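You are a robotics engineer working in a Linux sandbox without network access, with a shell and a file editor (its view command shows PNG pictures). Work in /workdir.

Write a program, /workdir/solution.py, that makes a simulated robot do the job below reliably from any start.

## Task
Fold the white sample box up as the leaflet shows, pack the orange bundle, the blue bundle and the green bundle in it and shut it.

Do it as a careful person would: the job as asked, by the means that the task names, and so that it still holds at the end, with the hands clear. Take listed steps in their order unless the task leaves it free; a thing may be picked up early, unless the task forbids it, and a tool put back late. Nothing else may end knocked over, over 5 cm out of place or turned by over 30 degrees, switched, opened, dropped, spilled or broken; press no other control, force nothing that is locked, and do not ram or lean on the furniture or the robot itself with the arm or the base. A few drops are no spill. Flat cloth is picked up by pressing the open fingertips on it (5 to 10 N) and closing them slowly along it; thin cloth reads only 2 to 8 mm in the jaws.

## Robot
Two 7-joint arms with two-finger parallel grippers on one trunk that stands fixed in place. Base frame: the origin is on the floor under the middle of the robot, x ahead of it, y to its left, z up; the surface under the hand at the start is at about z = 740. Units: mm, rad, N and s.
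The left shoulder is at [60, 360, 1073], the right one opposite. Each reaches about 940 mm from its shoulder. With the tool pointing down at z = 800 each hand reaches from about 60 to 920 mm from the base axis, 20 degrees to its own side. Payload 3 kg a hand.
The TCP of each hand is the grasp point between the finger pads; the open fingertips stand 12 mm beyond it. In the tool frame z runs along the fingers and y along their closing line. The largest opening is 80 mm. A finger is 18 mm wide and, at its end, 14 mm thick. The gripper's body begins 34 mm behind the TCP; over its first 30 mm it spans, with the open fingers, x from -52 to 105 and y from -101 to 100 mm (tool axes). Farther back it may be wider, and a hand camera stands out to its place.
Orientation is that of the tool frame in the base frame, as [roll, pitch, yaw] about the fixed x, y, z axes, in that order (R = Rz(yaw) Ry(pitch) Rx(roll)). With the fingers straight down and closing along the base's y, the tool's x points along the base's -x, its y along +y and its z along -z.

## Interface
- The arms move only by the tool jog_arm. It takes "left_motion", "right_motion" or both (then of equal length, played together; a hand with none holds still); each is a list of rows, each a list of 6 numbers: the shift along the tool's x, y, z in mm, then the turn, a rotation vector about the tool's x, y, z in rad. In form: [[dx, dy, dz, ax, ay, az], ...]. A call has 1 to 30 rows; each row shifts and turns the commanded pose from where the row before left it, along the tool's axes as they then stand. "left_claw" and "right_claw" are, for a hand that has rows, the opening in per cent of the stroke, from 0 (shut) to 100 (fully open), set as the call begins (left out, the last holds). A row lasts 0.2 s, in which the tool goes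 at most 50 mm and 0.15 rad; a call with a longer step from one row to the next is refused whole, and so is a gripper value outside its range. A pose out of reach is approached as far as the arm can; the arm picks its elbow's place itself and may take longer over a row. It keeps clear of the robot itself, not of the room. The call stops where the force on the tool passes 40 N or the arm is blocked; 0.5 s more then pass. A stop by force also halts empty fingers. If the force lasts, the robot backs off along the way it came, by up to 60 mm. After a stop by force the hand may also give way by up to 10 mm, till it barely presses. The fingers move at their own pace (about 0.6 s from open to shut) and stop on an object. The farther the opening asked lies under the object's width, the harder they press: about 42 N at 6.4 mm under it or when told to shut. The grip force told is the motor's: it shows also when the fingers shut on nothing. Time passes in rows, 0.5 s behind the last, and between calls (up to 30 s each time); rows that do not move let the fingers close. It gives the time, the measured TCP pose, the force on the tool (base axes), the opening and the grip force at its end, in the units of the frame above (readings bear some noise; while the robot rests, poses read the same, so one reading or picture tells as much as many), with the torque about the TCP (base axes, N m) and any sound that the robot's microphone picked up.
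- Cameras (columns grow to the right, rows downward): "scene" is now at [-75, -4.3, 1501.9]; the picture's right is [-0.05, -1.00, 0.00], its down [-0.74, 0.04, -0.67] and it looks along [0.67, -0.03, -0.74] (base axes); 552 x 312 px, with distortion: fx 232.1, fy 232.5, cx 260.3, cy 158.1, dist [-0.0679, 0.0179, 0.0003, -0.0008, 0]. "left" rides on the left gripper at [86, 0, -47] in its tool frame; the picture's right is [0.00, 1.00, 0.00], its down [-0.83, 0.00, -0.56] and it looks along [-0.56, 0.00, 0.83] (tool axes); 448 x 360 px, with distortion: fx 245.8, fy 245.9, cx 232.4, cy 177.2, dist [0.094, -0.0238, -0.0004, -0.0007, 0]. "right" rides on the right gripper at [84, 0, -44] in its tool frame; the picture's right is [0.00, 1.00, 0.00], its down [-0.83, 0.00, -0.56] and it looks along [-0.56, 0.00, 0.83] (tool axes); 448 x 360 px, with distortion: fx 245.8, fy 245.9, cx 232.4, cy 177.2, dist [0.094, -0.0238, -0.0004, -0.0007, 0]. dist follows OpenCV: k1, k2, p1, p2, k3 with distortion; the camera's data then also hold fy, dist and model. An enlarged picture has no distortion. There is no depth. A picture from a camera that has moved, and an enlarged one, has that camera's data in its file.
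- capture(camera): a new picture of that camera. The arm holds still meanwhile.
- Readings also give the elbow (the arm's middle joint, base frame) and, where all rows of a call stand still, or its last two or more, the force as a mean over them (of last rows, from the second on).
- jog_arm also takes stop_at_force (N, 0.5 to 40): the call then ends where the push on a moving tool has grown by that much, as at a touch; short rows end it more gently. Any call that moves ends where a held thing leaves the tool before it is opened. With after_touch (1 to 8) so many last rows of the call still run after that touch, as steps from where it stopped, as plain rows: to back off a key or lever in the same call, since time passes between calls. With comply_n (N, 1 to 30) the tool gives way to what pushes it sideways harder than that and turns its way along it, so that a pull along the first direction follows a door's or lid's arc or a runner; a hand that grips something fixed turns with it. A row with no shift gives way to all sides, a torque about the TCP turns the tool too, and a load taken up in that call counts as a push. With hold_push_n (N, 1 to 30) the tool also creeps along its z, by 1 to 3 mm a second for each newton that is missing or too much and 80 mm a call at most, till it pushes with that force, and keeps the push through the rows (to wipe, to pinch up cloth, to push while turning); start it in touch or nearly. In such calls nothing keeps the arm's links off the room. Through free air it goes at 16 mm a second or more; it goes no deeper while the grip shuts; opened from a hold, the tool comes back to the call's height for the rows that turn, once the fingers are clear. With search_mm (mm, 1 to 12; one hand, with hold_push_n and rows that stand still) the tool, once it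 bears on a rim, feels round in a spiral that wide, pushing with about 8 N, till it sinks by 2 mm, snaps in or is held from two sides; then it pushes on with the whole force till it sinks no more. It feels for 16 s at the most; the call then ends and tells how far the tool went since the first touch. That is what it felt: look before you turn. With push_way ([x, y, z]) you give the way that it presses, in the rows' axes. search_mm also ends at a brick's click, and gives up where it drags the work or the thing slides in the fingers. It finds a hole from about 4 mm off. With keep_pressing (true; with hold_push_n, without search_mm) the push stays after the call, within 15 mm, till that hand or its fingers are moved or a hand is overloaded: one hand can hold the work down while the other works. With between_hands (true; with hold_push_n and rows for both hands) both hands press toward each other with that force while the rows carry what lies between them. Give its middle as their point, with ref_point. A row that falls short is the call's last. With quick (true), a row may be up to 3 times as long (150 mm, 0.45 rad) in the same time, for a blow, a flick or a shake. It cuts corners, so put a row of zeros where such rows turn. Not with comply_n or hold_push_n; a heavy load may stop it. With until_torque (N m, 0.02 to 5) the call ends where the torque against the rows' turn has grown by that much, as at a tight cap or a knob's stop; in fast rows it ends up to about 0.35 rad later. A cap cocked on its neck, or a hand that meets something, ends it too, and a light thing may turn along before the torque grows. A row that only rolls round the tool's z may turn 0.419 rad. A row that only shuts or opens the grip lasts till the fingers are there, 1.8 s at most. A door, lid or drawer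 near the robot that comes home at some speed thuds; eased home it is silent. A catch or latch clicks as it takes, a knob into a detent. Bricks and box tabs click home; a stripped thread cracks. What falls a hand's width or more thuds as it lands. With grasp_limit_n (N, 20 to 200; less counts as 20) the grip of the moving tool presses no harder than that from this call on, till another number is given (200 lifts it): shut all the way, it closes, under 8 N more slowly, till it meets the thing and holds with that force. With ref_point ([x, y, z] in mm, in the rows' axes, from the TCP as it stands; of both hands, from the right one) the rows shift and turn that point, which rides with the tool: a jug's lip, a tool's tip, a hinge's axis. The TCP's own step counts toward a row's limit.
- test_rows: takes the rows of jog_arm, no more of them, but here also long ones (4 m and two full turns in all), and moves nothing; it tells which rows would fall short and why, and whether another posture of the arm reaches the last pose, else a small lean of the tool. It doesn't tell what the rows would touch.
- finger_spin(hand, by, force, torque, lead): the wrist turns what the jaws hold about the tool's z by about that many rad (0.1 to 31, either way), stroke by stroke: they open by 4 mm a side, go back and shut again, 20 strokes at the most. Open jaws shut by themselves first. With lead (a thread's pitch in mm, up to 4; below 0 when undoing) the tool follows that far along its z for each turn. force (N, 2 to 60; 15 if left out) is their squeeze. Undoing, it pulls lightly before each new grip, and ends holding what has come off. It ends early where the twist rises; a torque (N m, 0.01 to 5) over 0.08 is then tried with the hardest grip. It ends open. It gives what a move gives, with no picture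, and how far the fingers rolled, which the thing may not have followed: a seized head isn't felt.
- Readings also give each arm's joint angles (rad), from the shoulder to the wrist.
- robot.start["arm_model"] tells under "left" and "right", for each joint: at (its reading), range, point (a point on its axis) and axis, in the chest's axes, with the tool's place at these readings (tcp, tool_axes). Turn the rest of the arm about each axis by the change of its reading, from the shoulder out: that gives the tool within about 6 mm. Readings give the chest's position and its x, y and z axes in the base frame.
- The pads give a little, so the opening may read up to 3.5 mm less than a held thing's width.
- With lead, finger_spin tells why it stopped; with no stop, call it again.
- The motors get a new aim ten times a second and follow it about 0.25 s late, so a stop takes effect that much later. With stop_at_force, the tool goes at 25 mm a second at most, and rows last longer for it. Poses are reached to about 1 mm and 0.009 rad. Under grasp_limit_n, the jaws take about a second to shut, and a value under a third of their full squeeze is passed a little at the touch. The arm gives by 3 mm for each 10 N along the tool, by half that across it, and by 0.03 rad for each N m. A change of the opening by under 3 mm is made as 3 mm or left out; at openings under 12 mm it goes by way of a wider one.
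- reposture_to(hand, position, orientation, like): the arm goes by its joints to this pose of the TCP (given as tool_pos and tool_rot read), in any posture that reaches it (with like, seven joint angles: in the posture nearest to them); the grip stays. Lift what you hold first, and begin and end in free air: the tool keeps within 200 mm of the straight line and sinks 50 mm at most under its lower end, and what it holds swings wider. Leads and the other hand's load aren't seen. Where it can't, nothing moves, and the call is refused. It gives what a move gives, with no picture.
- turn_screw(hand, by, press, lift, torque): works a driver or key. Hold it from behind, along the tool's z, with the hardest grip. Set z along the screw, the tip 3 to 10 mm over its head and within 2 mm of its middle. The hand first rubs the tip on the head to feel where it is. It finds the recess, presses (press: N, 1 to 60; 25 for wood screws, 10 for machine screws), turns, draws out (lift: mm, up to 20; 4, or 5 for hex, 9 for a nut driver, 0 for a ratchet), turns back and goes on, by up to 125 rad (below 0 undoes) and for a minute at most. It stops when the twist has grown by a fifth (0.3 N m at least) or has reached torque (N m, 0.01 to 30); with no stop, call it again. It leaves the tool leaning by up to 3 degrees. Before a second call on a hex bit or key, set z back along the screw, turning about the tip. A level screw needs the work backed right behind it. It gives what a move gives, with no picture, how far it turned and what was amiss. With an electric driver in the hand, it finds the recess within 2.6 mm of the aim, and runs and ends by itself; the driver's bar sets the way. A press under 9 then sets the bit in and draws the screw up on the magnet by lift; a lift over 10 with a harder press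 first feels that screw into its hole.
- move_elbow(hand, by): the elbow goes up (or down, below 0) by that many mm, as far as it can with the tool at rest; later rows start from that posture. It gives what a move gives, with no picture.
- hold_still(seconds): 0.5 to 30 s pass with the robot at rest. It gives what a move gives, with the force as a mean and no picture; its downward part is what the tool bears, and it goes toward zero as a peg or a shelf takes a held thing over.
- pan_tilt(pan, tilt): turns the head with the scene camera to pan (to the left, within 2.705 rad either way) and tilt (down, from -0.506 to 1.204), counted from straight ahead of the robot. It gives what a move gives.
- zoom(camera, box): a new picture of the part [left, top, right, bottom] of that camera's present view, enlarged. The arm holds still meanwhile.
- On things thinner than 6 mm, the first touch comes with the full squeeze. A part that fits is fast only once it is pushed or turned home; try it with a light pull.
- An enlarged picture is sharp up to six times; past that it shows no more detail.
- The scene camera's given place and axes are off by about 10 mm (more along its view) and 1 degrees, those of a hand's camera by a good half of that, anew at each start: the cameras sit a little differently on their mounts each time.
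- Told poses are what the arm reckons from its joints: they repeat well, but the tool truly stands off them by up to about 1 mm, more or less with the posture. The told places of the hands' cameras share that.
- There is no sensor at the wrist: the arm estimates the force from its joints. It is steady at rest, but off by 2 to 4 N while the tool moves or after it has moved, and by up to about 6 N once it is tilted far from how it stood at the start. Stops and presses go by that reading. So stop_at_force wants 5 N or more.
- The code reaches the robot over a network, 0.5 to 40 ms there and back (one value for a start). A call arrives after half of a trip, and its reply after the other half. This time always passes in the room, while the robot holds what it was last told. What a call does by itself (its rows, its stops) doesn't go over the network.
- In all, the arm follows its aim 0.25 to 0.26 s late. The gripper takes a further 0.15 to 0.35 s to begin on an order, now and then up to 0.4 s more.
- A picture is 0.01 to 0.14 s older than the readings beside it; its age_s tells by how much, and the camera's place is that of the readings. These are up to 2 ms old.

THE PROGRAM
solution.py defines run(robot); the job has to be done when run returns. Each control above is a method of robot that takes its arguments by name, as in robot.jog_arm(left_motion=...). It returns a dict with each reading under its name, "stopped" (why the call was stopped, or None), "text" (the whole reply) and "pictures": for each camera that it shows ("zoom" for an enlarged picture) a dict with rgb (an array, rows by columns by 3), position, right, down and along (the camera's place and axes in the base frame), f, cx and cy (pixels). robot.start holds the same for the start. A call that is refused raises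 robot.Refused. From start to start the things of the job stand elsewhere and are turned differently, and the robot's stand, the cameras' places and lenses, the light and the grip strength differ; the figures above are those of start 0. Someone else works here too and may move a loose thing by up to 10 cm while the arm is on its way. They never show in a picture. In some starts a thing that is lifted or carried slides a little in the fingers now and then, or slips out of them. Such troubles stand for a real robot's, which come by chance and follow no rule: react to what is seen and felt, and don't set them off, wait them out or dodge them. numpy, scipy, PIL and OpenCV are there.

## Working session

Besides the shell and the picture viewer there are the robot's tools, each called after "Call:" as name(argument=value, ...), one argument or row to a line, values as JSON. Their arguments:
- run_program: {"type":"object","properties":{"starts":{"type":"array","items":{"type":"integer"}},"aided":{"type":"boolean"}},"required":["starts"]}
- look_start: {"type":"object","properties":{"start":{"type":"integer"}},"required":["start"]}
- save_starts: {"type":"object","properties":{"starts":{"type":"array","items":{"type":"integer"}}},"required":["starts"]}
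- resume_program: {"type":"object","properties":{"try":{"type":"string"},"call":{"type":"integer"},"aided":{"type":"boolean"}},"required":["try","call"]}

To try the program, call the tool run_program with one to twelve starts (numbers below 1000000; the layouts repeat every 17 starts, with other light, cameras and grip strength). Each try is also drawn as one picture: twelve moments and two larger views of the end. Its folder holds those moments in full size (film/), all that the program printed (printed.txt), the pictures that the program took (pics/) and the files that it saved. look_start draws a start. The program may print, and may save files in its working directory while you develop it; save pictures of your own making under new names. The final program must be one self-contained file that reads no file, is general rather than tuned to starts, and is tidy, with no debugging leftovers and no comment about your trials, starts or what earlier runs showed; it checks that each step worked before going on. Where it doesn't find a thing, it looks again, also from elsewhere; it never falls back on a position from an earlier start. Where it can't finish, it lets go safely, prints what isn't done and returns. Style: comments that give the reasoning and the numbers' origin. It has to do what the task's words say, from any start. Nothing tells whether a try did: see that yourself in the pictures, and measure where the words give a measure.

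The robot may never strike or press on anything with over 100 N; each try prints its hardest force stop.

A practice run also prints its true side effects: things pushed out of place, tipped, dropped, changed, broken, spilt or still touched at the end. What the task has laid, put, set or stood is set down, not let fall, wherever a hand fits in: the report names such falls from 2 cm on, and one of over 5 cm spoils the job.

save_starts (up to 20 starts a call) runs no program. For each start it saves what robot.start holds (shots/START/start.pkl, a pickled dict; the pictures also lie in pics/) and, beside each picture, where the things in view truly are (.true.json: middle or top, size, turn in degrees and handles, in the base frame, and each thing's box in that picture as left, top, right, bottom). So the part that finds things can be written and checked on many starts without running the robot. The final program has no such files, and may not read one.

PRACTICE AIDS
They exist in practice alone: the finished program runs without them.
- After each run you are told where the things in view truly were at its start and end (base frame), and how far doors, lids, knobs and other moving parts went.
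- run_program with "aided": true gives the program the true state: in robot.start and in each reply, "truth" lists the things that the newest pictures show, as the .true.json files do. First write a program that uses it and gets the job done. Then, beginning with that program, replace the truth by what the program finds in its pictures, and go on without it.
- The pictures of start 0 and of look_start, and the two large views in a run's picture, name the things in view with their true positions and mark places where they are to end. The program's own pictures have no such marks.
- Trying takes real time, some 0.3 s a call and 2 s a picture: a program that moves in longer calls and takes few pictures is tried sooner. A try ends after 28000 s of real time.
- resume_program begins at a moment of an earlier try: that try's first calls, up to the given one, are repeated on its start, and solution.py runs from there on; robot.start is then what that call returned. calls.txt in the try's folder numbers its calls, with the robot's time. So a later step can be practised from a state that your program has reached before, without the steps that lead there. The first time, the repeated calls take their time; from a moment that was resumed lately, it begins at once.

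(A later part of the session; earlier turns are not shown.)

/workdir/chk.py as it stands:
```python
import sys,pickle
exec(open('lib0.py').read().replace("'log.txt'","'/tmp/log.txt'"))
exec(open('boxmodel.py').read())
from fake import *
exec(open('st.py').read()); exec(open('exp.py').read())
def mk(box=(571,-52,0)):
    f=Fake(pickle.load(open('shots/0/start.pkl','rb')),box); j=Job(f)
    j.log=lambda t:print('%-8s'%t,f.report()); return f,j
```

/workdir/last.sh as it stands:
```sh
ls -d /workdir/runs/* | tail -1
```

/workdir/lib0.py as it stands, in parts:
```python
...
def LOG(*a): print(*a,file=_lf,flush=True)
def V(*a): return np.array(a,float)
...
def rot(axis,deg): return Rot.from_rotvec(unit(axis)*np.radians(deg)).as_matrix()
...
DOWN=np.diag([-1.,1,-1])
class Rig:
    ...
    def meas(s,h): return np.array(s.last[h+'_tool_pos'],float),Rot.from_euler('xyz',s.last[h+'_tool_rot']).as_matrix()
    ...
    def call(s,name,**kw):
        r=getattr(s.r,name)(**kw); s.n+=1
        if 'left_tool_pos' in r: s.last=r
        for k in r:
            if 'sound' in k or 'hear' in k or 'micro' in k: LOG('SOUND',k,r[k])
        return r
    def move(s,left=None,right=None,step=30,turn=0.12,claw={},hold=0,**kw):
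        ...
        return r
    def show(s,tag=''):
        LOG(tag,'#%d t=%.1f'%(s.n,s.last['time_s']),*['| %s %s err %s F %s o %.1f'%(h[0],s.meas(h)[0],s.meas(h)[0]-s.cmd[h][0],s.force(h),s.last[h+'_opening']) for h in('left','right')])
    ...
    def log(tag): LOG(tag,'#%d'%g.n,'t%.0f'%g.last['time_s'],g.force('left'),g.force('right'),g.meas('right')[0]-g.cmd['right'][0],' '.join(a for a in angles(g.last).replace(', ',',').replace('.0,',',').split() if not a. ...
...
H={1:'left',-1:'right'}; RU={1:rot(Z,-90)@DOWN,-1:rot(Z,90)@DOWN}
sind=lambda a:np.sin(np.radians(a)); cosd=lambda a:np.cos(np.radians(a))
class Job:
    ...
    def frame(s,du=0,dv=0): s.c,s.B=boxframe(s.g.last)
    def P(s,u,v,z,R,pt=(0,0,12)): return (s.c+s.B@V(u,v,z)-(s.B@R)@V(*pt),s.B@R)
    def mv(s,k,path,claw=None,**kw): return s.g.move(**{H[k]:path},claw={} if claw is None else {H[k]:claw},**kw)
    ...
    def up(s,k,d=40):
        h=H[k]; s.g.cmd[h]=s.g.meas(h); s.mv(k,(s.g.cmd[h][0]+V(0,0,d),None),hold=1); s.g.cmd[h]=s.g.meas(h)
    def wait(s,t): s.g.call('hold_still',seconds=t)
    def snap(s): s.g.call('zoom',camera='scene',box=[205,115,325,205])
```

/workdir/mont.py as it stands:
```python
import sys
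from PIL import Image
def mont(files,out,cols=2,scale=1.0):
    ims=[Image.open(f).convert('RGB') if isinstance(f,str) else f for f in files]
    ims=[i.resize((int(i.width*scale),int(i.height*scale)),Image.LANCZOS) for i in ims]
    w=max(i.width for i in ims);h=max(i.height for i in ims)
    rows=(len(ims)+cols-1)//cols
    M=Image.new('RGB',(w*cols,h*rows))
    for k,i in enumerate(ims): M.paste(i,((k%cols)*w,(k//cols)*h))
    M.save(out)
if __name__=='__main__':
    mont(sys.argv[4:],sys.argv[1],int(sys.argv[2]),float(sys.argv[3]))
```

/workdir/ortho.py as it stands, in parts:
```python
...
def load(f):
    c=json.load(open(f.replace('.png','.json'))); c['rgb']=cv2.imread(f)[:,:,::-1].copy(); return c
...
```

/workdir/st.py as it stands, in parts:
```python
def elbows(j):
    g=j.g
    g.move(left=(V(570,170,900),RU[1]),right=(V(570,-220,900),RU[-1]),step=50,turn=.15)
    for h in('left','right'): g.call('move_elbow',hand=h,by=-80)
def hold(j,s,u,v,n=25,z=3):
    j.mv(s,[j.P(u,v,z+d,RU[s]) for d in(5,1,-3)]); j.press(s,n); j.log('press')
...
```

```bash
cd /workdir; d=$(sh last.sh); cat $d/log.txt | sed 's/ [LR]W=0.1//g' | cut -c1-210
```

```text
press #7 t14 [-7.6  6.9 24. ] [-0.7  0.7  0.7] [-0.3 -0.1 -0.3] box=([571,-52,741.0],-90,0)
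56 #9 t18 [-6.4  6.1 23.1] [-2.2 -6.5  4.1] [ 0.  -2.6  1.7] RS=55.1 box=([572,-52,741.0],-90,0)
over #10 t20 [-4.5  6.2 25.1] [ -6.4 -10.1  18.9] [ 0.2 -3.1  6.1] RB=-22.5 RF=-22.5 RS=146.0 box=([572,-52,741.0],-90,0)
held #11 t29 [-4.8  6.4 25.2] [-2.1 -2.5  7.6] [ 0.4 -0.5  2.1] RB=-58.3 RF=-58.3 RS=154.7 box=([572,-52,741.0],-90,0)
off #12 t32 [-4.3  5.7 24.1] [-1.7  2.2 -0.4] [-0.2 -0.2 -0.3] RB=-30.9 RF=-30.9 RS=91.1 box=([572,-52,741.0],-90,0)
press #17 t40 [-2.5 -0.6  1.1] [-7.3 -5.3 26.5] [ 0.3 -0.2  3.3] RB=-30.9 RF=-30.9 RS=91.1 box=([572,-52,741.0],-90,0)
56 #19 t44 [-0.9  5.5  3.1] [-5.4 -4.5 23.7] [ 0.6 -0.2  3.3] LS=54.8 RB=-30.9 RF=-30.9 RS=91.1 box=([572,-52,741.0],-90,0)
over #20 t47 [-5.9 12.8 18.7] [-3.4 -4.4 25.1] [ 0.7 -0.2  3.3] LB=-20.2 LF=-20.2 LS=145.0 RB=-30.9 RF=-30.9 RS=91.1 box=([572,-52,741.0],-90,0)
held #21 t55 [-1.9  6.8 10.2] [-3.5 -4.6 25.3] [ 0.8 -0.2  3.3] LB=-49.8 LF=-49.9 LS=152.2 RB=-30.9 RF=-30.9 RS=91.1 box=([572,-52,741.0],-90,0)
off #22 t58 [-3.2  0.6  0.9] [-3.6 -4.5 25.1] [ 0.5 -0.1  3.3] LB=-25.4 LF=-25.5 LS=89.7 RB=-30.9 RF=-30.9 RS=91.1 box=([572,-52,741.0],-90,0)
press #26 t66 [-7.7  3.3 20.6] [-0.6  2.2 -0.1] [0.9 0.6 0.9] LB=-25.4 LS=89.6 RB=-30.9 RF=-30.9 RS=91.1 box=([572,-52,742.0],-90,0)
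in #28 t71 [-7.6  3.1 20.3] [-1.   1.8  0.7] [0.4 0.5 0.6] LB=-25.4 RB=-30.9 RF=-29.6 RS=91.1 box=([572,-52,742.0],-90,0)
top #29 t76 [-7.4  3.1 20.4] [-1.1  1.   1.2] [0.2 0.2 1.8] LB=-25.4 RB=-30.9 RF=147.1 RS=83.5 box=([572,-52,742.0],-90,0)
back #31 t84 [-7.3  2.6 20.2] [0.8 1.2 0.3] [-0.2  0.1  0.8] LB=-25.4 RB=-30.9 RF=85.2 RS=83.5 box=([572,-52,742.0],-90,0)
off #32 t87 [-7.5  2.9 20.6] [ 0.7  1.8 -0.5] [ 0.1 -0.7  1.8] LB=-25.4 RB=-30.9 RF=85.2 RS=83.5 box=([572,-52,742.0],-90,0)
in #34 t92 [-7.6  3.  20.4] [-2.1  0.9  0.1] [0.3 0.3 1. ] LB=-25.4 LS=89.6 RB=-23.6 RF=85.2 RS=84.0 box=([572,-52,742.0],-90,0)
top #35 t98 [-7.7  3.1 20.5] [-1.   2.  -0.1] [ 0.1 -0.9  1.4] LB=-25.4 RB=148.3 RF=85.2 RS=83.2 box=([572,-52,742.0],-90,0)
back #37 t106 [-7.6  2.8 20.4] [-0.6  0.7  0. ] [ 0.5 -1.4  1. ] LB=-25.4 LS=89.6 RB=86.2 RF=85.2 RS=82.9 box=([572,-52,742.0],-90,0)
off #38 t108 [-6.9  2.3 19.7] [-1.5  0.3 -0.1] [ 1.1 -2.   1.1] LB=-25.4 LS=89.6 RB=85.7 RF=85.2 RS=82.9 box=([572,-52,742.0],-90,0)
press #42 t113 [-1.8 -0.6  0.7] [-7.6 -0.1 20.4] [ 0.9 -0.6  3.6] LB=-25.4 LF=-25.4 LS=89.6 RB=85.7 RS=82.9 box=([572,-52,742.0],-90,0)
in #44 t119 [-1.   0.1  2.3] [-7.4  0.  20.3] [ 1.  -0.5  3.6] LB=-25.4 LF=-27.0 LS=89.1 RB=85.7 box=([572,-52,742.0],-90,0)
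top #45 t125 [-0.7 -0.8  1.5] [-6.7  0.3 20.2] [ 1.1 -0.5  3.6] LB=-25.4 LF=147.9 LS=83.2 RB=85.7 box=([573,-52,742.0],-90,0)
back #47 t132 [-2.1 -0.8  0.8] [-6.8  0.4 20.5] [ 1.1 -0.5  3.6] LB=-25.4 LF=84.3 LS=83.3 RB=85.7 box=([573,-52,742.0],-90,0)
off #48 t134 [-2.8 -0.7 -0.1] [-6.4  0.5 19.5] [ 1.1 -0.5  3.6] LB=-25.4 LF=84.3 LS=83.3 RB=85.7 box=([573,-52,742.0],-90,0)
in #50 t140 [-2.8  1.8  2. ] [-6.7  0.4 20.3] [ 1.1 -0.5  3.6] LB=-25.4 LF=84.3 LS=83.3 RB=85.7 RS=82.9 box=([573,-52,742.0],-90,0)
top #51 t146 [-1.5 -0.4  3.1] [-6.4  0.7 20.3] [ 1.2 -0.5  3.6] LB=148.8 LF=84.3 LS=80.9 RB=85.7 box=([573,-52,742.0],-90,0)
back #53 t154 [-1.3  0.6  0.3] [-6.4  0.9 20.4] [ 1.2 -0.5  3.6] LB=86.4 LF=84.3 LS=80.6 RB=85.7 RS=82.9 box=([573,-52,742.0],-90,0)
off #54 t156 [-1.2  0.6  1.3] [-6.3  0.7 20.1] [ 1.2 -0.5  3.6] LB=86.4 LF=84.3 LS=80.6 RB=85.7 RS=82.9 box=([573,-52,742.0],-90,0)
press #59 t164 [-7.2  8.  25.4] [1.9 3.  2.2] [-1.1 -2.5  0.7] LB=86.4 LF=84.3 LS=80.6 RB=85.7 RS=82.9 box=([573,-52,741.0],-90,0)
under #60 t165 [-7.2  8.3 25.7] [0.9 0.5 2.2] [-0.5 -1.8  1.3] LB=86.4 LF=84.3 LS=80.6 RB=85.7 RF=85.2 box=([573,-52,741.0],-90,0)
F3 #61 t166 [-6.3  6.9 25.3] [0.1 0.6 1.1] [-0.8 -2.   0.3] FW=3.4 IW=1.0 LB=86.4 LF=84.3 LS=80.6 RB=85.7 RF=85.2 WT=1.3 box=([573,-52,741.0],-90,0)
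F10 #62 t167 [-6.1  7.  25.2] [-0.4  1.3  0.2] [-1.2 -1.8  0.5] FW=9.0 IW=3.9 LB=86.4 LF=84.3 LS=80.6 RB=85.7 RF=85.2 WT=4.5 box=([573,-52,741.0],-90,0)
F20 #63 t168 [-5.5  6.4 24.8] [ 1.4  0.4 -2. ] [-1.2 -1.8  0.1] FW=16.5 IW=6.9 LB=86.4 LF=84.3 LS=80.6 RB=85.7 RF=85.2 WT=7.9 box=([573,-52,741.0],-90,0)
F32 #64 t169 [-5.2  6.3 25.1] [ 1.8  2.1 -1.1] [-1.1 -1.7  0.3] FW=28.3 IW=7.2 LB=86.4 LF=84.3 LS=80.6 RB=85.7 RF=85.2 WT=8.3 box=([573,-53,742.0],-90,0)
F45 #65 t170 [-5.9  7.3 25.5] [-1.5  2.5  0.2] [-1.5 -1.7  0.5] FW=41.5 IW=7.2 LB=86.4 LF=84.3 LS=80.6 RB=85.7 RF=85.2 WT=8.0 box=([573,-53,741.0],-90,0)
F60 #66 t171 [-4.7  6.  24.9] [-2.3  1.7  1.7] [-1.  -1.4  0.8] FW=56.6 IW=7.0 LB=86.4 LF=84.3 LS=80.6 RB=85.7 RF=85.2 WT=7.9 box=([573,-53,741.0],-90,0)
F75 #67 t172 [-4.9  6.  25. ] [-1.9  0.7  0.7] [-1.1 -1.3  0.7] FW=71.7 IW=6.7 LB=86.4 LF=85.5 LS=80.6 RB=85.7 RF=86.2 RS=82.9 WT=7.5 box=([573,-53,741.0],-90,0)
F28 #68 t175 [-4.8  5.6 24.8] [2.5 1.5 2.7] [-1.2 -1.4  0.9] FW=32.4 IW=1.4 LB=86.4 LF=85.5 LS=80.6 RB=85.7 RF=85.5 WT=1.4 box=([573,-53,741.0],-90,0)
press #72 t179 [-8.7  6.4 25.3] [2.4 1.2 2.2] [-1.5 -1.4  1.1] FW=32.3 IW=1.4 LB=86.3 LS=80.6 RB=85.7 RF=85.5 WT=1.4 box=([574,-53,741.0],-90,0)
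C-138 #73 t180 [-8.4  6.1 25.2] [0.4 0.7 1.3] [-1.2 -1.7  1. ] BW=0.5 FW=38.1 IW=1.4 LB=86.3 LS=80.6 RB=85.7 RF=85.5 WT=1.4 box=([574,-53,742.0],-90,1)
C-108 #74 t182 [-7.5  5.8 25.3] [-0.9  0.4  2.8] [-0.5 -1.4  0.3] BW=3.1 FW=55.3 IW=1.8 LB=86.3 LS=80.6 RB=85.7 RF=85.5 WT=2.4 box=([574,-53,745.0],-90,3)
C-70 #75 t184 [-6.5  5.1 24. ] [-2.   1.7  1.9] [-1.  -1.3  0.2] BW=1.8 FW=79.0 IW=3.6 LB=86.3 RB=85.7 RF=87.6 RS=82.9 WT=4.6 box=([574,-53,743.0],-90,2)
C-52 #76 t185 [-6.6  5.4 24.9] [-1.   2.8  2.2] [-1.  -1.3  0.1] BW=1.1 FW=90.5 IW=3.8 LB=86.3 RB=85.7 RF=90.4 RS=82.9 WT=4.8 box=([574,-53,743.0],-90,1)
C-39 #77 t186 [-6.3  4.8 24.7] [-3.2  2.   4.9] [-2.2 -1.4  0.7] BW=0.5 FW=92.6 IW=10.6 LB=86.3 RB=85.7 RF=110.6 RS=82.5 WT=12.9 box=([574,-53,742.0],-90,0)
C-25 #78 t187 [-5.6  4.2 24.1] [-2.9 -0.3 10.7] [-1.7 -1.4  2.4] FW=93.7 IW=13.0 LB=86.3 RB=85.7 RF=124.9 RS=82.1 WT=39.2 box=([574,-54,741.0],-90,0)
z38 l35 #79 t188 [-6.   4.6 24.3] [-2.1  0.  10.1] [-0.6 -1.3  3.4] FW=93.1 IW=11.8 LB=86.3 RB=85.7 RF=117.9 RS=82.0 WT=58.2 box=([574,-54,741.0],-90,0)
z32 l30 #80 t188 [-4.5  3.8 23.4] [-6.3 -2.6 24.4] [-1.6 -1.3  8.7] FW=93.0 IW=13.6 LB=86.3 RB=85.7 RF=116.8 RS=82.0 WT=64.1 box=([574,-54,741.0],-90,0)
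z26 l30 #81 t189 [-6.5  4.1 25.7] [-6.6 -4.8 36.1] [-2.  -1.4 13.1] FW=92.8 IW=14.4 LB=86.3 RB=85.7 RF=115.6 RS=82.6 WT=65.9 box=([574,-54,741.0],-90,0)
STOP stopped in row 1 (right hand): the force on the tool passed its limit at 54 N (the readings are from after the
z20 l30 #82 t190 [-0.7 -0.3  2. ] [0.7 0.6 9.9] [0. 0. 0.] FW=91.5 IW=11.2 LB=86.3 RB=85.7 RF=103.4 RS=83.8 WT=65.2 box=([576,-53,741.0],-90,0)
o34 #84 t192 [-3.   1.7  4.5] [1.3 1.  8. ] [ 1.1 -0.2 -0.7] FW=89.9 IW=47.3 LB=86.3 RB=85.7 RF=90.1 RS=90.2 WT=98.0 box=([576,-53,741.0],-90,0)
        o 34.4 1.6 tip [-46.  -70.2  21.7]
o30 #85 t194 [-2.9  0.7  3.7] [0.5 0.2 4.1] [ 1.4 -0.5 -1.2] FW=89.9 IW=55.4 LB=86.2 RB=85.7 RF=89.6 RS=90.2 WT=97.8 box=([574,-54,741.0],-90,0)
        o 30.8 0.9 tip [-47.1 -70.5  15.8]
l-12 #86 t196 [-3.5  1.1  4.3] [0.6 1.3 2.9] [ 1.7 -0.7 -0.7] FW=89.8 IW=61.7 LB=86.2 RB=85.7 RF=89.6 RS=90.2 WT=96.9 box=([573,-53,741.0],-90,0)
        o 31.0 6.5 tip [-50.2 -70.7  14.6]
shut #87 t197 [-1.6  0.5  3.4] [-4.6 -1.   6.7] [-0.7 -0.3 -0.3] FW=90.4 IW=107.2 LB=86.1 RB=85.6 RF=89.9 RS=90.2 WT=73.1 box=([577,-53,741.0],-90,0)
        o 12.2 39.8 tip [-55.3 -70.3  14.6]
l-8 #88 t199 [-4.   0.7  4.5] [3.4 1.7 2.8] [ 2.4 -0.4 -1.3] FW=90.4 IW=107.1 LB=86.1 RB=85.6 RF=89.9 RS=90.2 WT=73.1 box=([575,-53,742.0],-90,0)
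        o 10.8 33.7 tip [-56.8 -70.4  14. ]
l-4 #89 t201 [-3.9  0.3  4.5] [2.8 1.1 1.6] [ 1.6 -0.1 -1.5] BW=0.2 FW=90.4 IW=107.3 LB=86.1 RB=85.6 RF=89.9 RS=90.2 WT=73.0 box=([574,-53,742.0],-90,0)
        o 9.7 28.9 tip [-57.4 -70.1  14.1]
l0 #90 t202 [-4.1  0.2  4.4] [2.6 1.6 2.6] [ 1.2 -0.2 -2.5] FW=90.0 IW=107.7 LB=86.1 RB=85.6 RF=89.6 RS=90.2 WT=72.5 box=([574,-53,741.0],-90,0)
        o 9.1 42.0 tip [-57.3 -70.2  13.5]
SOUND heard click, click
l-8 #91 t204 [-4.2  0.2  4.1] [3.9 2.1 5.9] [ 2.5  0.1 -0.3] BW=1.1 FW=90.4 IW=101.0 LB=86.1 RB=85.6 RF=89.9 RS=90.3 WT=79.5 box=([573,-53,743.0],-90,1)
        o 10.3 41.6 tip [-58.2 -69.9  15.2]
l-16 #92 t206 [-4.7  0.3  4.3] [2.8 1.6 7.8] [3.  0.1 0.5] BW=1.3 FW=90.5 IW=97.8 LB=86.1 RB=85.6 RF=89.9 RS=90.3 WT=82.7 box=([573,-53,743.0],-90,1)
        o 12.5 42.6 tip [-59.2 -69.9  15.6]
l-24 #93 t207 [-4.6  0.1  4.3] [0.6 1.2 8.9] [3.  0.1 1.2] BW=1.6 FW=90.5 IW=95.5 LB=86.1 RB=85.6 RF=89.9 RS=90.3 WT=85.0 box=([573,-53,743.0],-90,2)
        o 15.4 42.0 tip [-60.4 -69.8  15.9]
open #94 t209 [-3.2 -0.3  3.7] [-6.  -0.2 11.2] [0. 0. 0.] FW=89.5 IW=94.7 LB=86.1 RB=85.6 RF=89.6 RS=90.3 WT=84.5 box=([574,-53,741.0],-90,0)
        o 35.3 0.1 tip [-65.1 -70.5  15.6]
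off #96 t212 [-2.   0.6  1.5] [-1.8 -1.2 -2.2] [ 0.5  0.1 -3.8] FW=89.5 IW=94.7 LB=86.1 LS=90.6 RB=85.6 RF=89.6 RS=90.3 WT=84.5 box=([576,-53,742.0],-90,0)
        o 36.3 0.2 tip [-47.7 -69.9  96.2]
```

```bash
cd /workdir
python3 - <<'EOF'
import json,glob
for s in range(17):
    T={}
    for f in glob.glob(f'shots/{s}/pics/*.true.json'):
        d=json.load(open(f))
        for t in (d if isinstance(d,list) else d.get('things',d)):
            T[t['name']]=t
    def g(n):
        t=T.get(n); 
        return '%4.0f %4.0f %4.0f'%(t['centre'][0],t['centre'][1],t['yaw']) if t else '      -       '
    print('%2d'%s,'|',g('white sample box'),'|',g('orange bundle'),'|',g('green bundle'),'|',g('blue bundle'))
EOF
ls pics runs/002_start0/pics | head -40
```

```text
 0 |  571  -52  -90 |  721  168    3 |  671  251    5 |  612 -315   14
 1 |  582 -143  -95 |  574  111    1 |  601  189    3 |  593 -362 -171
 2 |  660 -161   92 |  646  133   -4 |  581  208    0 |  666 -374   -5
 3 |  587 -117  -90 |  646  127    2 |  756  216    0 |  599 -349 -161
 4 |  563  -58  -84 |  602  170  177 |  691  268  175 |  670 -310  167
 5 |  582 -170  -68 |  711   88 -170 |  680  182    0 |  679 -400    2
 6 |  573  -61 -100 |  696  187   -5 |  617  281  -10 |  650 -309    6
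 7 |  555 -131  -82 |  649  108   -4 |  559  197   -5 |  706 -346   -6
 8 |  546  -51  -97 |  668  172   -4 |  594  245   -3 |  583 -313   -5
 9 |  592  -16  -81 |  609  222    6 |  676  309   -3 |  688 -257    8
10 |  591   33  -94 |  690  269    0 |  686  350    8 |  639 -231    1
11 |  585 -101  -97 |  681  113    3 |  667  214   -2 |  565 -353   10
12 |  590   48  -95 |  677  274   -2 |  700  357   -1 |  630 -202 -171
13 |  607   37  -95 |  793  286   -1 |  679  354    0 |  622 -199    7
14 |  584  -86  -84 |  545  133    0 |  574  207    4 |  591 -361  179
15 |  591 -148  -83 |  624  118    5 |  611  210   -1 |  582 -363   -2
16 |  604  -26  -87 |  708  248    4 |  599  324   -4 |  695 -241  177
pics:

runs/002_start0/pics:
000_left.json
000_left.png
000_right.json
000_right.png
000_scene.json
000_scene.png
001_zoom.json
001_zoom.png
002_zoom.json
002_zoom.png
003_zoom.json
003_zoom.png
004_zoom.json
004_zoom.png
005_zoom.json
005_zoom.png
006_zoom.json
006_zoom.png
```

```bash
cd /workdir && python3 mont.py v/a.png 3 0.9 runs/002_start0/pics/00[1-6]_zoom.png; python3 mont.py v/b.png 3 0.9 shots/{2,5,13,9,12,14}/pics/*scene.png
```

```text
(no output)
```

View /workdir/v/a.png

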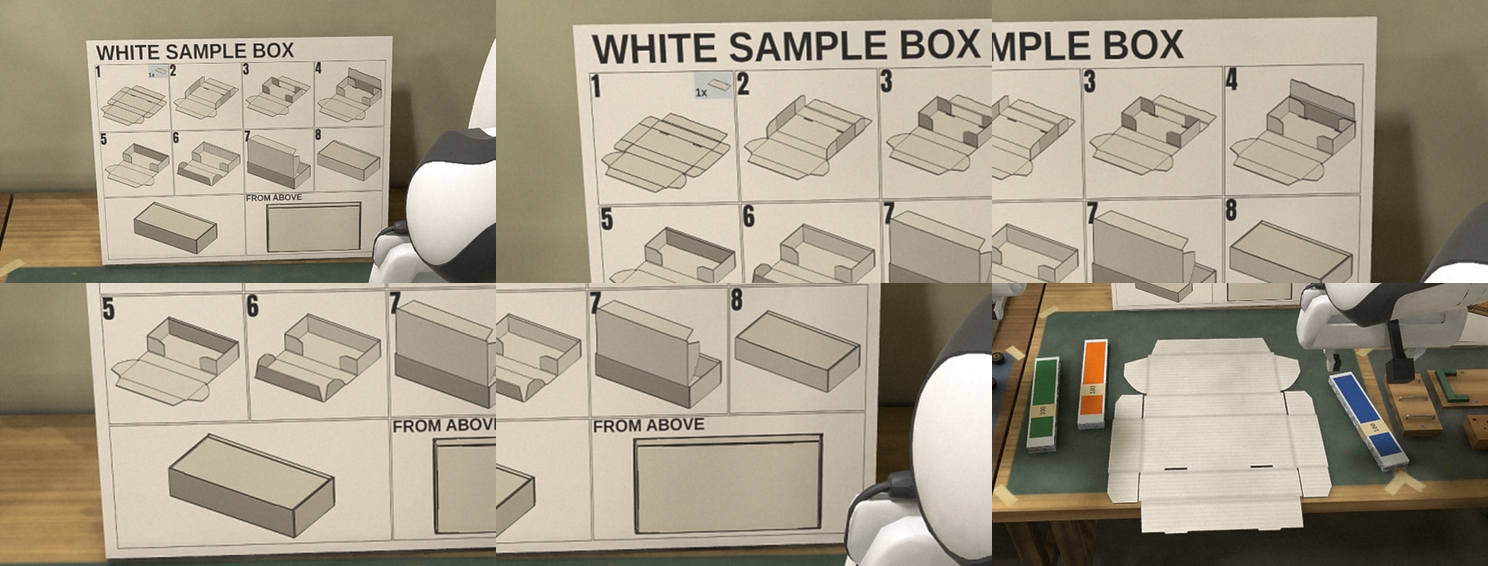

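View /workdir/v/b.png

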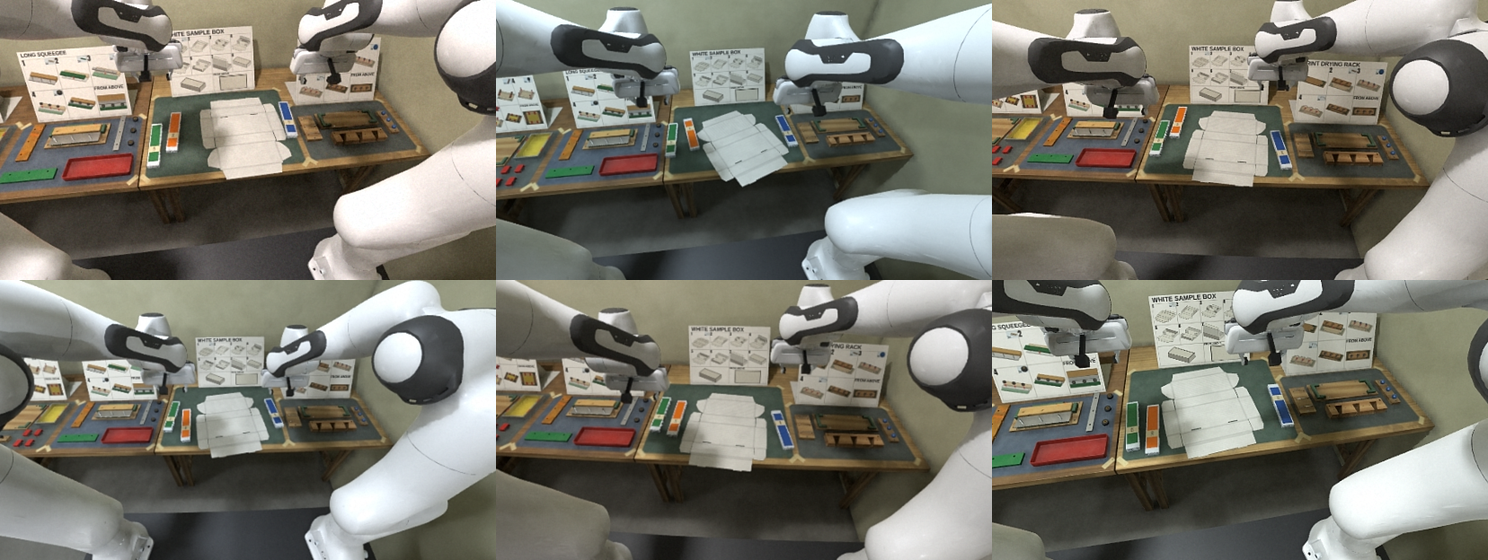

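```bash
cd /workdir && cat > st2.py <<'EOF'
def drag(j,du,dv=0,n=8):
    g=j.g; P=j.P
    g.move(left=P(25,0,110,RU[1]),right=P(0,-230,130,RU[-1]),claw={'left':60},step=50,turn=.15)
    j.mv(1,P(25,0,110,rot(Z,-90)@RU[1]),turn=.15)
    j.mv(1,P(25,0,20,rot(Z,-90)@RU[1]))
    j.mv(1,[P(25,0,z,rot(Z,-90)@RU[1]) for z in(8,4,1)]); j.log('down')
    j.mv(1,P(25+du,dv,1,rot(Z,-90)@RU[1]),step=8); j.log('dragged'); j.up(1,100)
def wing(j,s,top=165,hold_s=8,u=178):
    g=j.g; P=j.P
    R,pt,push=DOWN,(0,-s*13.5,12),4
    L=40.0; h=122.3
    g.move(**{H[-s]:P(170,-s*70,90,RU[-s]),H[s]:P(u,s*(h+L+6),90,R,pt)},claw={H[-s]:70,H[s]:0},step=50,turn=0.15)
    g.move(**{H[-s]:P(170,-s*70,20,RU[-s]),H[s]:P(u,s*(h+L+6),8,R,pt)})
    hold(j,-s,170,-s*70)
    j.mv(s,[P(u,s*(h+L+6),0,R,pt),P(u,s*(h+L-push),0,R,pt)],step=4); j.log('edge')
    j.mv(s,[P(u,s*(h+(L-push)*cosd(a)),(L-3)*sind(a),R,pt) for a in (2,5,9,14,20,27,34,41,48,56)]); j.log('56')
    def at(b,r=30): return P(u,s*(h+r*cosd(b)+1.5*sind(b)),1.5+r*sind(b)-1.5*cosd(b),R,pt)
    arc=[at(b) for b in (90,105,120,135,150,top)]
    j.mv(s,arc,step=10); j.log('over')
    j.wait(hold_s); j.log('held')
    j.mv(s,arc[::-1]+[P(u,s*140,35,R,pt),P(u,s*140,90,R,pt)],step=12); j.log('off')
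    j.up(-s,85)
def tuck(j,top=175,hold_s=8,v=-75):
    g=j.g; P=j.P
    R,pt,push=RU[-1],(0,13.5,12),5
    L=45.5; h=227.5
    g.move(left=P(175,75,90,RU[1]),right=P(h+L+6,v,90,R,pt),claw={'left':70,'right':0},step=50,turn=0.15)
    g.move(left=P(175,75,20,RU[1]),right=P(h+L+6,v,8,R,pt))
    hold(j,1,TU,75)
    j.mv(-1,[P(h+L+6,v,0,R,pt),P(h+L-push,v,0,R,pt)],step=4); j.log('edge')
    j.mv(-1,[P(h+(L-push)*cosd(a),v,(L-3)*sind(a),R,pt) for a in (2,5,9,14,20,27,34,41,48,56)]); j.log('56')
    def at(b,r=35): return P(h+r*cosd(b)+1.5*sind(b),v,1.5+r*sind(b)-1.5*cosd(b),R,pt)
    arc=[at(b) for b in (90,105,120,135,150,165) if b<top]+[at(top)]
    j.mv(-1,arc,step=10); j.log('over')
    j.wait(hold_s); j.log('held')
    j.mv(-1,arc[::-1]+[P(h+40,v,40,R,pt),P(h+40,v,90,R,pt)],step=12); j.log('off')
    j.up(1,85)
TU=135
def pack(j):
    g=j.g; P=j.P
    g.move(left=P(0,230,200,RU[1]),right=P(0,-230,200,RU[-1]),claw={'left':100,'right':100},step=50,turn=.15)
    T={t['name']:t for t in g.call('capture',camera='scene')['truth']}
    for i,name in enumerate(('orange','blue','green')):
        t=T.get(name+' bundle') or j.T0[name+' bundle']; s=1 if t['centre'][1]>j.c[1] else -1
        R=rot(Z,(t['yaw']+90)%180-90)@DOWN; p=V(*t['centre'][:2],740+6+12)
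        j.mv(s,(p+V(0,0,120),R),claw=80,step=50,turn=.15); j.mv(s,(p,R))
        r=j.mv(s,(p,R),claw=0,hold=5,grasp_limit_n=25); LOG(name,r[H[s]+'_opening'])
        j.mv(s,(p+V(0,0,110),R)); z=max(3+16*i+6,12)
        j.mv(s,P(4,0,120,RU[s]),step=40); j.mv(s,[P(4,0,z+10,RU[s]),P(4,0,z,RU[s])],step=15); j.log('set')
        j.mv(s,P(4,0,z,RU[s]),claw=56/.8,hold=3,grasp_limit_n=200)
        r=j.mv(s,[P(4,0,120,RU[s]),P(0,s*230,200,RU[s])],step=50)
        LOG([(t['name'],t['centre'],t['yaw']) for t in r['truth'] if 'bundle' in t['name']])
EOF
cat > exp.py <<'EOF'
def run(robot):
    j=Job(robot); g=j.g
    j.T0={'orange bundle':dict(centre=[721,168],yaw=3),'green bundle':dict(centre=[671,251],yaw=5),'blue bundle':dict(centre=[612,-315],yaw=14)}
    drag(j,-68)
    for s in(-1,1): j.frame(); wing(j,s)
    j.frame(); tuck(j); j.snap()
    j.frame(); pack(j); j.snap()
EOF
cat lib0.py st.py st2.py exp.py > solution.py
sed -i "s/exec(open('st.py').read()); /exec(open('st.py').read()); exec(open('st2.py').read()); /" chk.py
python3 - <<'EOF'
exec(open('chk.py').read()); LOG=lambda *a:0
f,j=mk(); elbows(j); j.log('e')
print(RU[-1]@V(0,13.5,12))
drag(j,-68); f.box=(508,-53,0); j.c=V(508,-53,740)
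for s in(-1,1): wing(j,s)
tuck(j)
EOF
```

```text
e        arms 210 bulge/bulge | short 0 0 | low 191 rbody | q4min 2.14 | lim 0.55 r4 | xmax 685 | box 0 -
[-13.5   0.  -12. ]
down     arms  70 nub/black | short 0 0 | low 44 lbody | q4min 1.56 | lim 0.42 l2 | xmax 709 | box 0 -
dragged  arms  84 nub/black | short 0 0 | low 44 lbody | q4min 1.59 | lim 0.43 l2 | xmax 701 | box 0 -
press    arms  74 nub/black | short 0 0 | low 43 lbody | q4min 1.41 | lim 0.48 l2 | xmax 786 | box 0 -
edge     arms  84 black/body | short 0 0 | low 43 rbody | q4min 1.41 | lim 0.48 l2 | xmax 786 | box 0 -
56       arms  68 black/body | short 0 0 | low 43 lbody | q4min 1.41 | lim 0.48 l2 | xmax 786 | box 0 -
over     arms  19 black/body | short 0 0 | low 43 lbody | q4min 1.41 | lim 0.48 l2 | xmax 786 | box 0 -
held     arms 1000000000  | short 0 0 | low 1000000000  | q4min 9.00 | lim 9.00  | xmax 0 | box 0 -
off      arms  19 black/body | short 0 0 | low 43 lbody | q4min 1.41 | lim 0.48 l2 | xmax 786 | box 0 -
press    arms  66 black/body | short 0 0 | low 43 rbody | q4min 1.44 | lim 0.52 l2 | xmax 786 | box 0 -
edge     arms  84 body/black | short 0 0 | low 43 lbody | q4min 1.61 | lim 0.55 r2 | xmax 786 | box 0 -
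56       arms  68 body/black | short 0 0 | low 43 rbody | q4min 1.61 | lim 0.55 r2 | xmax 786 | box 0 -
over     arms  19 body/black | short 0 0 | low 43 rbody | q4min 1.50 | lim 0.55 r2 | xmax 786 | box 0 -
held     arms 1000000000  | short 0 0 | low 1000000000  | q4min 9.00 | lim 9.00  | xmax 0 | box 0 -
off      arms  19 body/black | short 0 0 | low 43 rbody | q4min 1.50 | lim 0.55 r2 | xmax 786 | box 0 -
press    arms  43 l6/bulge | short 0 0 | low 43 lbody | q4min 0.92 | lim 0.31 r2 | xmax 908 | box 0 -
edge     arms  48 l6/bulge | short 0 0 | low 43 rbody | q4min 0.91 | lim 0.29 r2 | xmax 908 | box 0 -
56       arms  50 l6/bulge | short 0 0 | low 43 lbody | q4min 1.01 | lim 0.33 r2 | xmax 897 | box 0 -
over     arms  59 l6/bulge | short 0 0 | low 43 lbody | q4min 1.24 | lim 0.45 r2 | xmax 873 | box 0 -
held     arms 1000000000  | short 0 0 | low 1000000000  | q4min 9.00 | lim 9.00  | xmax 0 | box 0 -
off      arms  53 l6/bulge | short 0 0 | low 43 lbody | q4min 1.07 | lim 0.40 r2 | xmax 897 | box 0 -
```

```bash
cd /workdir && python3 - <<'EOF'
s=open('st2.py').read()
s=s.replace("g.move(left=P(175,75,90,RU[1]),right=P(h+L+6,v,90,R,pt),claw={'left':70,","g.move(left=P(TU,75,90,RU[1]),right=P(h+L+6,v,90,R,pt),claw={'left':50,").replace("left=P(175,75,20","left=P(TU,75,20").replace("TU=135","TU=143")
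open('st2.py','w').write(s)
EOF
cat lib0.py st.py st2.py exp.py > solution.py
```

```text
(no output)
```

Call:
resume_program(
  try="028_start0",
  call=97,
  aided=true,
)

```text
start 0: the program ran to its end; ended at 361 s after 64 calls; force stops 1, the hardest at 54 N; side effects: none; picture: runs/029_start0/film.png
truly, at the start (base frame, mm): white sample box middle [571.0, -52.0, 741.0], turned -90.0 degrees; orange bundle middle [721.0, 168.0, 748.0], turned 3.0 degrees; white sample box inside top [573.0, -52.0, 743.0], turned -90.0 degrees; blue bundle middle [612.0, -315.0, 748.0], turned 14.0 degrees; green bundle middle [671.0, 251.0, 748.0], turned 5.0 degrees; black thumb nut middle [650.0, 358.0, 747.0], turned -90.0 degrees; white sample box right front ear middle [484.0, -205.0, 741.0], turned to -0.0 degrees (shut 90.0, open 0.0); black thumb nut middle [720.0, 358.0, 747.0], turned -90.0 degrees; white sample box right side middle [571.0, -205.0, 741.0], turned to 0.0 degrees (shut 90.0, open 0.0); clamp bar middle [720.0, 415.0, 744.0], turned 0.0 degrees; scrap tray middle [540.0, 460.0, 752.0], turned -90.0 degrees; black thumb nut middle [790.0, 358.0, 747.0], turned -90.0 degrees; wire staple middle [600.0, -405.0, 757.0], turned -90.0 degrees; white sample box right back ear middle [659.0, -205.0, 741.0], turned to 0.0 degrees (shut 90.0, open 0.0); white sample box front wall middle [483.0, -52.0, 741.0], turned to -0.0 degrees (shut 90.0, open 0.0); wire staple middle [645.0, -405.0, 757.0], turned -90.0 degrees
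truly, at the end (base frame, mm): white sample box middle [544.0, -53.0, 741.0], turned -90.0 degrees; orange bundle middle [550.0, -52.0, 751.0], turned -90.0 degrees; white sample box inside top [545.0, -53.0, 743.0], turned -90.0 degrees; blue bundle middle [612.0, -315.0, 748.0], turned 14.0 degrees; green bundle middle [555.0, -50.0, 767.0], turned -91.0 degrees; white sample box left side middle [543.0, 73.0, 768.0], turned to 91.5 degrees (shut 90.0, open 0.0); white sample box left back ear middle [604.0, 44.0, 767.0], turned to 85.0 degrees (shut 90.0, open 0.0); white sample box right side middle [544.0, -180.0, 768.0], turned to 90.3 degrees (shut 90.0, open 0.0); wire staple middle [600.0, -405.0, 757.0], turned -90.0 degrees; white sample box right back ear middle [605.0, -150.0, 768.0], turned to 85.5 degrees (shut 90.0, open 0.0); wire staple middle [645.0, -405.0, 757.0], turned -90.0 degrees; white sample box left lid wing middle [718.0, 68.0, 761.0], turned to 95.1 degrees (shut 90.0, open 0.0); white sample box wall top middle [485.0, -53.0, 795.0], turned to 84.5 degrees (shut 90.0, open 0.0); black thumb nut middle [650.0, 358.0, 747.0], turned -90.0 degrees; wire staple middle [690.0, -405.0, 757.0], turned -90.0 degrees; white sample box inner wall middle [489.0, -53.0, 769.0], turned to 94.7 degrees (shut 90.0, open 0.0)
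truly, parts that move: white sample box right front ear turns from 90 (shut) to 0 (open) degrees: -0 at the start, -58.3 to 147.1 on the way, 89.6 at the end; white sample box right side turns from 90 (shut) to 0 (open) degrees: 0 at the start, 0 to 154.7 on the way, 90.3 at the end; white sample box right back ear turns from 90 (shut) to 0 (open) degrees: 0 at the start, -58.3 to 148.3 on the way, 85.5 at the end; white sample box front wall turns from 90 (shut) to 0 (open) degrees: -0 at the start, -0 to 93.7 on the way, 89.5 at the end; white sample box left side turns from 90 (shut) to 0 (open) degrees: 0 at the start, 0 to 152.2 on the way, 91.5 at the end; white sample box left front ear turns from 90 (shut) to 0 (open) degrees: -0 at the start, -49.9 to 147.9 on the way, 89.6 at the end; white sample box left back ear turns from 90 (shut) to 0 (open) degrees: 0 at the start, -49.8 to 148.8 on the way, 85 at the end; white sample box right lid wing turns from 90 (shut) to 0 (open) degrees: 0 at the start, 0 to 160.4 on the way, 95.4 at the end
```

```bash
cd /workdir && d=$(sh last.sh); cat $d/log.txt | sed -E 's/ (FW|IW|WT|LF|RF)=[0-9.]+//g' | cut -c1-210;  python3 mont.py v/a.png 2 1 $(ls $d/pics/*zoom.png | tail -2)
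```

```text
down #4 t219 [-1.9  2.5  7.8] [-0.8  0.4  0.1] [-0.1  0.3  1. ] LB=86.1 LS=90.6 RB=85.6 RS=90.3 box=([577,-53,741.0],-90,0)
dragged #5 t222 [0.7 1.4 6.7] [-0.7  0.6  0.2] [0.  0.3 0.9] LB=85.9 LS=90.6 RB=85.5 RS=90.3 box=([540,-54,741.0],-90,0)
press #10 t230 [-10.3   5.   25.9] [ 0.2  1.1 -0.3] [-0.8  0.1  1.8] LB=85.9 LS=90.6 LW=0.1 RB=85.5 RS=90.3 RW=0.1 box=([540,-54,742.0],-90,0)
edge #11 t231 [-8.9  4.9 24.8] [  0.  -11.8   1.1] [ 0.2 -6.1  1.4] LB=85.9 LS=90.6 LW=0.1 RB=85.5 RS=90.3 box=([541,-54,742.0],-90,0)
56 #12 t234 [-8.   4.9 24.6] [-4.  -9.   7.4] [ 0.2 -5.   5.2] LB=85.9 LS=90.6 LW=0.1 RB=85.5 RS=90.3 RW=51.2 box=([541,-54,742.0],-90,0)
over #13 t236 [-8.   5.1 25.1] [-1.7  0.2  4.3] [-0.6  1.5  2.9] LB=85.9 LS=90.6 LW=0.1 RB=85.5 RS=90.3 RW=159.7 TK=0.1 box=([541,-54,742.0],-90,0)
held #14 t244 [-7.9  4.9 24.7] [-0.9  0.4  3.9] [-0.6  1.6  2.6] LB=85.9 LS=90.6 LW=0.1 RB=85.5 RS=90.3 RW=160.4 TK=0.1 box=([541,-54,742.0],-90,0)
off #15 t247 [-7.7  4.8 24.5] [-0.6  0.3 -1.1] [-1.   0.6  1.7] LB=85.9 LS=90.6 LW=0.1 RB=85.5 RS=90.3 RW=95.4 TK=0.1 box=([541,-54,742.0],-90,0)
press #20 t255 [-1.6  1.9  2.5] [-8.6 -1.9 26.3] [0.5 0.6 3.2] LB=85.9 LS=90.6 LW=0.1 RB=85.5 RS=90.3 RW=95.4 TK=0.1 box=([542,-53,742.0],-90,0)
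edge #21 t257 [-1.6 15.3  3.9] [-7.  -2.5 25.7] [1.2 0.2 3.1] LB=85.9 LS=90.6 RB=85.5 RS=90.3 RW=95.4 TK=0.1 box=([543,-53,742.0],-90,0)
56 #22 t259 [-2.9 11.6 11.2] [-5.4 -3.1 24.9] [ 1.6 -0.6  3.5] LB=85.9 LS=90.6 LW=53.6 RB=85.5 RS=90.3 RW=95.4 TK=0.1 box=([544,-54,742.0],-90,0)
over #23 t261 [-1.3  0.4  3.7] [-6.1 -2.9 25.4] [ 1.6 -0.7  3.5] LB=85.9 LS=90.6 LW=159.8 RB=85.5 RS=90.3 RW=95.4 TK=0.1 box=([544,-54,742.0],-90,0)
held #24 t270 [-1.1  0.2  3.6] [-5.7 -3.1 25.2] [ 1.6 -0.6  3.5] LB=85.9 LS=90.6 LW=159.9 RB=85.5 RS=90.3 RW=95.4 TK=0.1 box=([544,-54,742.0],-90,0)
off #25 t274 [-2.4  1.8  0.2] [-6.  -3.2 25.4] [ 1.7 -0.6  3.5] LB=85.9 LS=90.6 LW=95.1 RB=85.5 RS=90.3 RW=95.4 TK=0.1 box=([544,-54,742.0],-90,0)
press #30 t283 [-5.   0.6  8.6] [-1.5  0.3  1.4] [-6.8 -2.8 35.5] BW=0.1 LB=85.2 LS=91.5 LW=95.1 RB=85.5 RW=95.4 TK=0.1 box=([544,-53,742.0],-90,0)
edge #31 t285 [-11.3   5.2  25.6] [-1.   0.2  0.1] [-7.  -2.5 34. ] BW=0.7 LB=85.1 LS=91.5 LW=95.1 RB=85.5 RW=95.4 TK=0.1 box=([544,-53,742.0],-90,1)
56 #32 t287 [-10.7   5.5  25.2] [0.  1.2 0.3] [-7.1 -3.1 33.8] BW=0.6 LB=85.1 LS=91.5 LW=95.1 RB=85.5 RW=95.4 TK=0.1 box=([544,-53,742.0],-90,1)
over #33 t290 [-11.    5.5  25.7] [-0.1 -0.6 -0.5] [-6.5 -2.8 34.5] BW=0.6 LB=85.1 LS=91.5 LW=95.1 RB=85.5 RS=90.3 RW=95.4 TK=0.1 box=([544,-53,742.0],-90,1)
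held #34 t298 [-10.6   5.2  25.4] [-0.1 -0.3 -0.7] [-6.9 -2.7 34.1] BW=0.6 LB=85.0 LS=91.5 LW=95.1 RB=85.5 RS=90.3 RW=95.4 TK=0.1 box=([544,-53,742.0],-90,1)
off #35 t302 [-9.3  5.  25.4] [-0.5  0.7  0.2] [-7.  -3.1 34.9] BW=0.5 LB=85.0 LS=91.5 LW=95.1 RB=85.5 RW=95.4 TK=0.1 box=([544,-53,742.0],-90,0)
orange 43.5
set #45 t321 [-0.8 -1.2 -0.4] [-1.   1.1  0.4] [-7.3 -2.2 32.5] LB=85.0 LS=91.5 LW=95.1 RB=85.5 RS=90.3 box=([544,-53,742.0],-90,0)
[('orange bundle', [549.0, -52.0, 751.0], -90.0), ('blue bundle', [612.0, -315.0, 748.0], 14.0), ('green bundle', [671.0, 251.0, 748.0], 5.0)]
blue 0.0
set #53 t339 [-1.5  0.5  0.3] [-1.2  1.   1.3] [-6.5 -2.5 33.3] BW=0.1 LB=85.0 LID=-0.1 LS=91.5 RB=85.5 RS=90.3 RW=95.4 box=([544,-53,741.0],-90,0)
[('orange bundle', [549.0, -52.0, 751.0], -90.0), ('blue bundle', [612.0, -315.0, 748.0], 14.0), ('green bundle', [671.0, 251.0, 748.0], 5.0)]
green 43.5
set #61 t356 [0.2 0.  1.6] [-1.1  1.7  1.3] [-8.5 -2.9 33.6] BW=0.1 LB=85.0 LID=-0.1 LS=91.5 LW=95.1 RB=85.5 RS=90.3 box=([544,-53,741.0],-90,0)
[('orange bundle', [550.0, -52.0, 751.0], -90.0), ('blue bundle', [612.0, -315.0, 748.0], 14.0), ('green bundle', [555.0, -50.0, 767.0], -91.0)]
```

View /workdir/v/a.png

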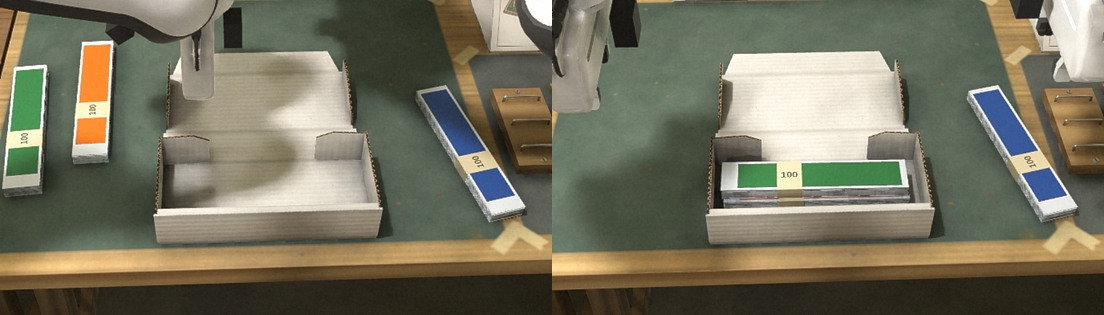

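```bash
cd /workdir
python3 - <<'EOF'
s=open('lib0.py').read()
s=s.replace("    def show(s,tag=''):","""    def go(s,left=None,right=None,claw={},step=50,turn=.15):
        for k in range(2):
            r=s.move(left,right,step=step,turn=turn,claw=claw)
            bad=[h for h,p in(('left',left),('right',right)) if p is not None and np.linalg.norm(s.meas(h)[0]-s.cmd[h][0])>3.5]
            if not bad: break
            for h in bad:
                LOG('RESYNC',h,s.meas(h)[0]-s.cmd[h][0],[l for l in r['text'].split('\\n') if 'reach' in l or 'short' in l]); s.cmd[h]=s.meas(h)
            left,right=[(p[-1] if isinstance(p,list) else p) for p in(left,right)]
        return r
    def show(s,tag=''):""")
open('lib0.py','w').write(s)
s=open('st2.py').read()
a=s.index('def drag'); b=s.index('def wing')
s=s[:a]+'''def drag(j,du,dv=0):
    g=j.g; P=j.P
    g.go(left=P(-58,0,110,RU[1]),right=P(0,-260,130,RU[-1]),claw={'left':35})
    j.mv(1,P(-58,0,25,RU[1])); j.mv(1,P(-58,0,25,RU[1]),claw=0,hold=4); j.log('pinch')
    j.mv(1,P(-58+du,dv,25,RU[1]),step=15); j.log('dragged')
    j.mv(1,P(-58+du,dv,25,RU[1]),claw=35,hold=3); g.go(left=P(-58+du,dv,110,RU[1]))
'''+s[b:]
s=s.replace("g.move(left=P(TU,75,90,RU[1]),right=P(h+L+6,v,90,R,pt),claw={'left':50,'right':0},step=50,turn=0.15)","g.go(left=P(TU,75,90,RU[1]),right=P(h+L+6,v,60,R,pt),claw={'left':50,'right':0})")
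s=s.replace("g.move(left=P(TU,75,20,RU[1])","g.go(left=P(TU,75,20,RU[1])")
s=s.replace("g.move(left=P(0,230,200,RU[1]),right=P(0,-230,200,RU[-1]),claw={'left':100,'right':100},step=50,turn=.15)","g.go(left=P(0,230,200,RU[1]),right=P(0,-230,200,RU[-1]),claw={'left':100,'right':100})")
open('st2.py','w').write(s)
EOF
sed -i 's/drag(j,-68)/drag(j,-80)/' exp.py
cat lib0.py st.py st2.py exp.py > solution.py
```

```text
(no output)
```

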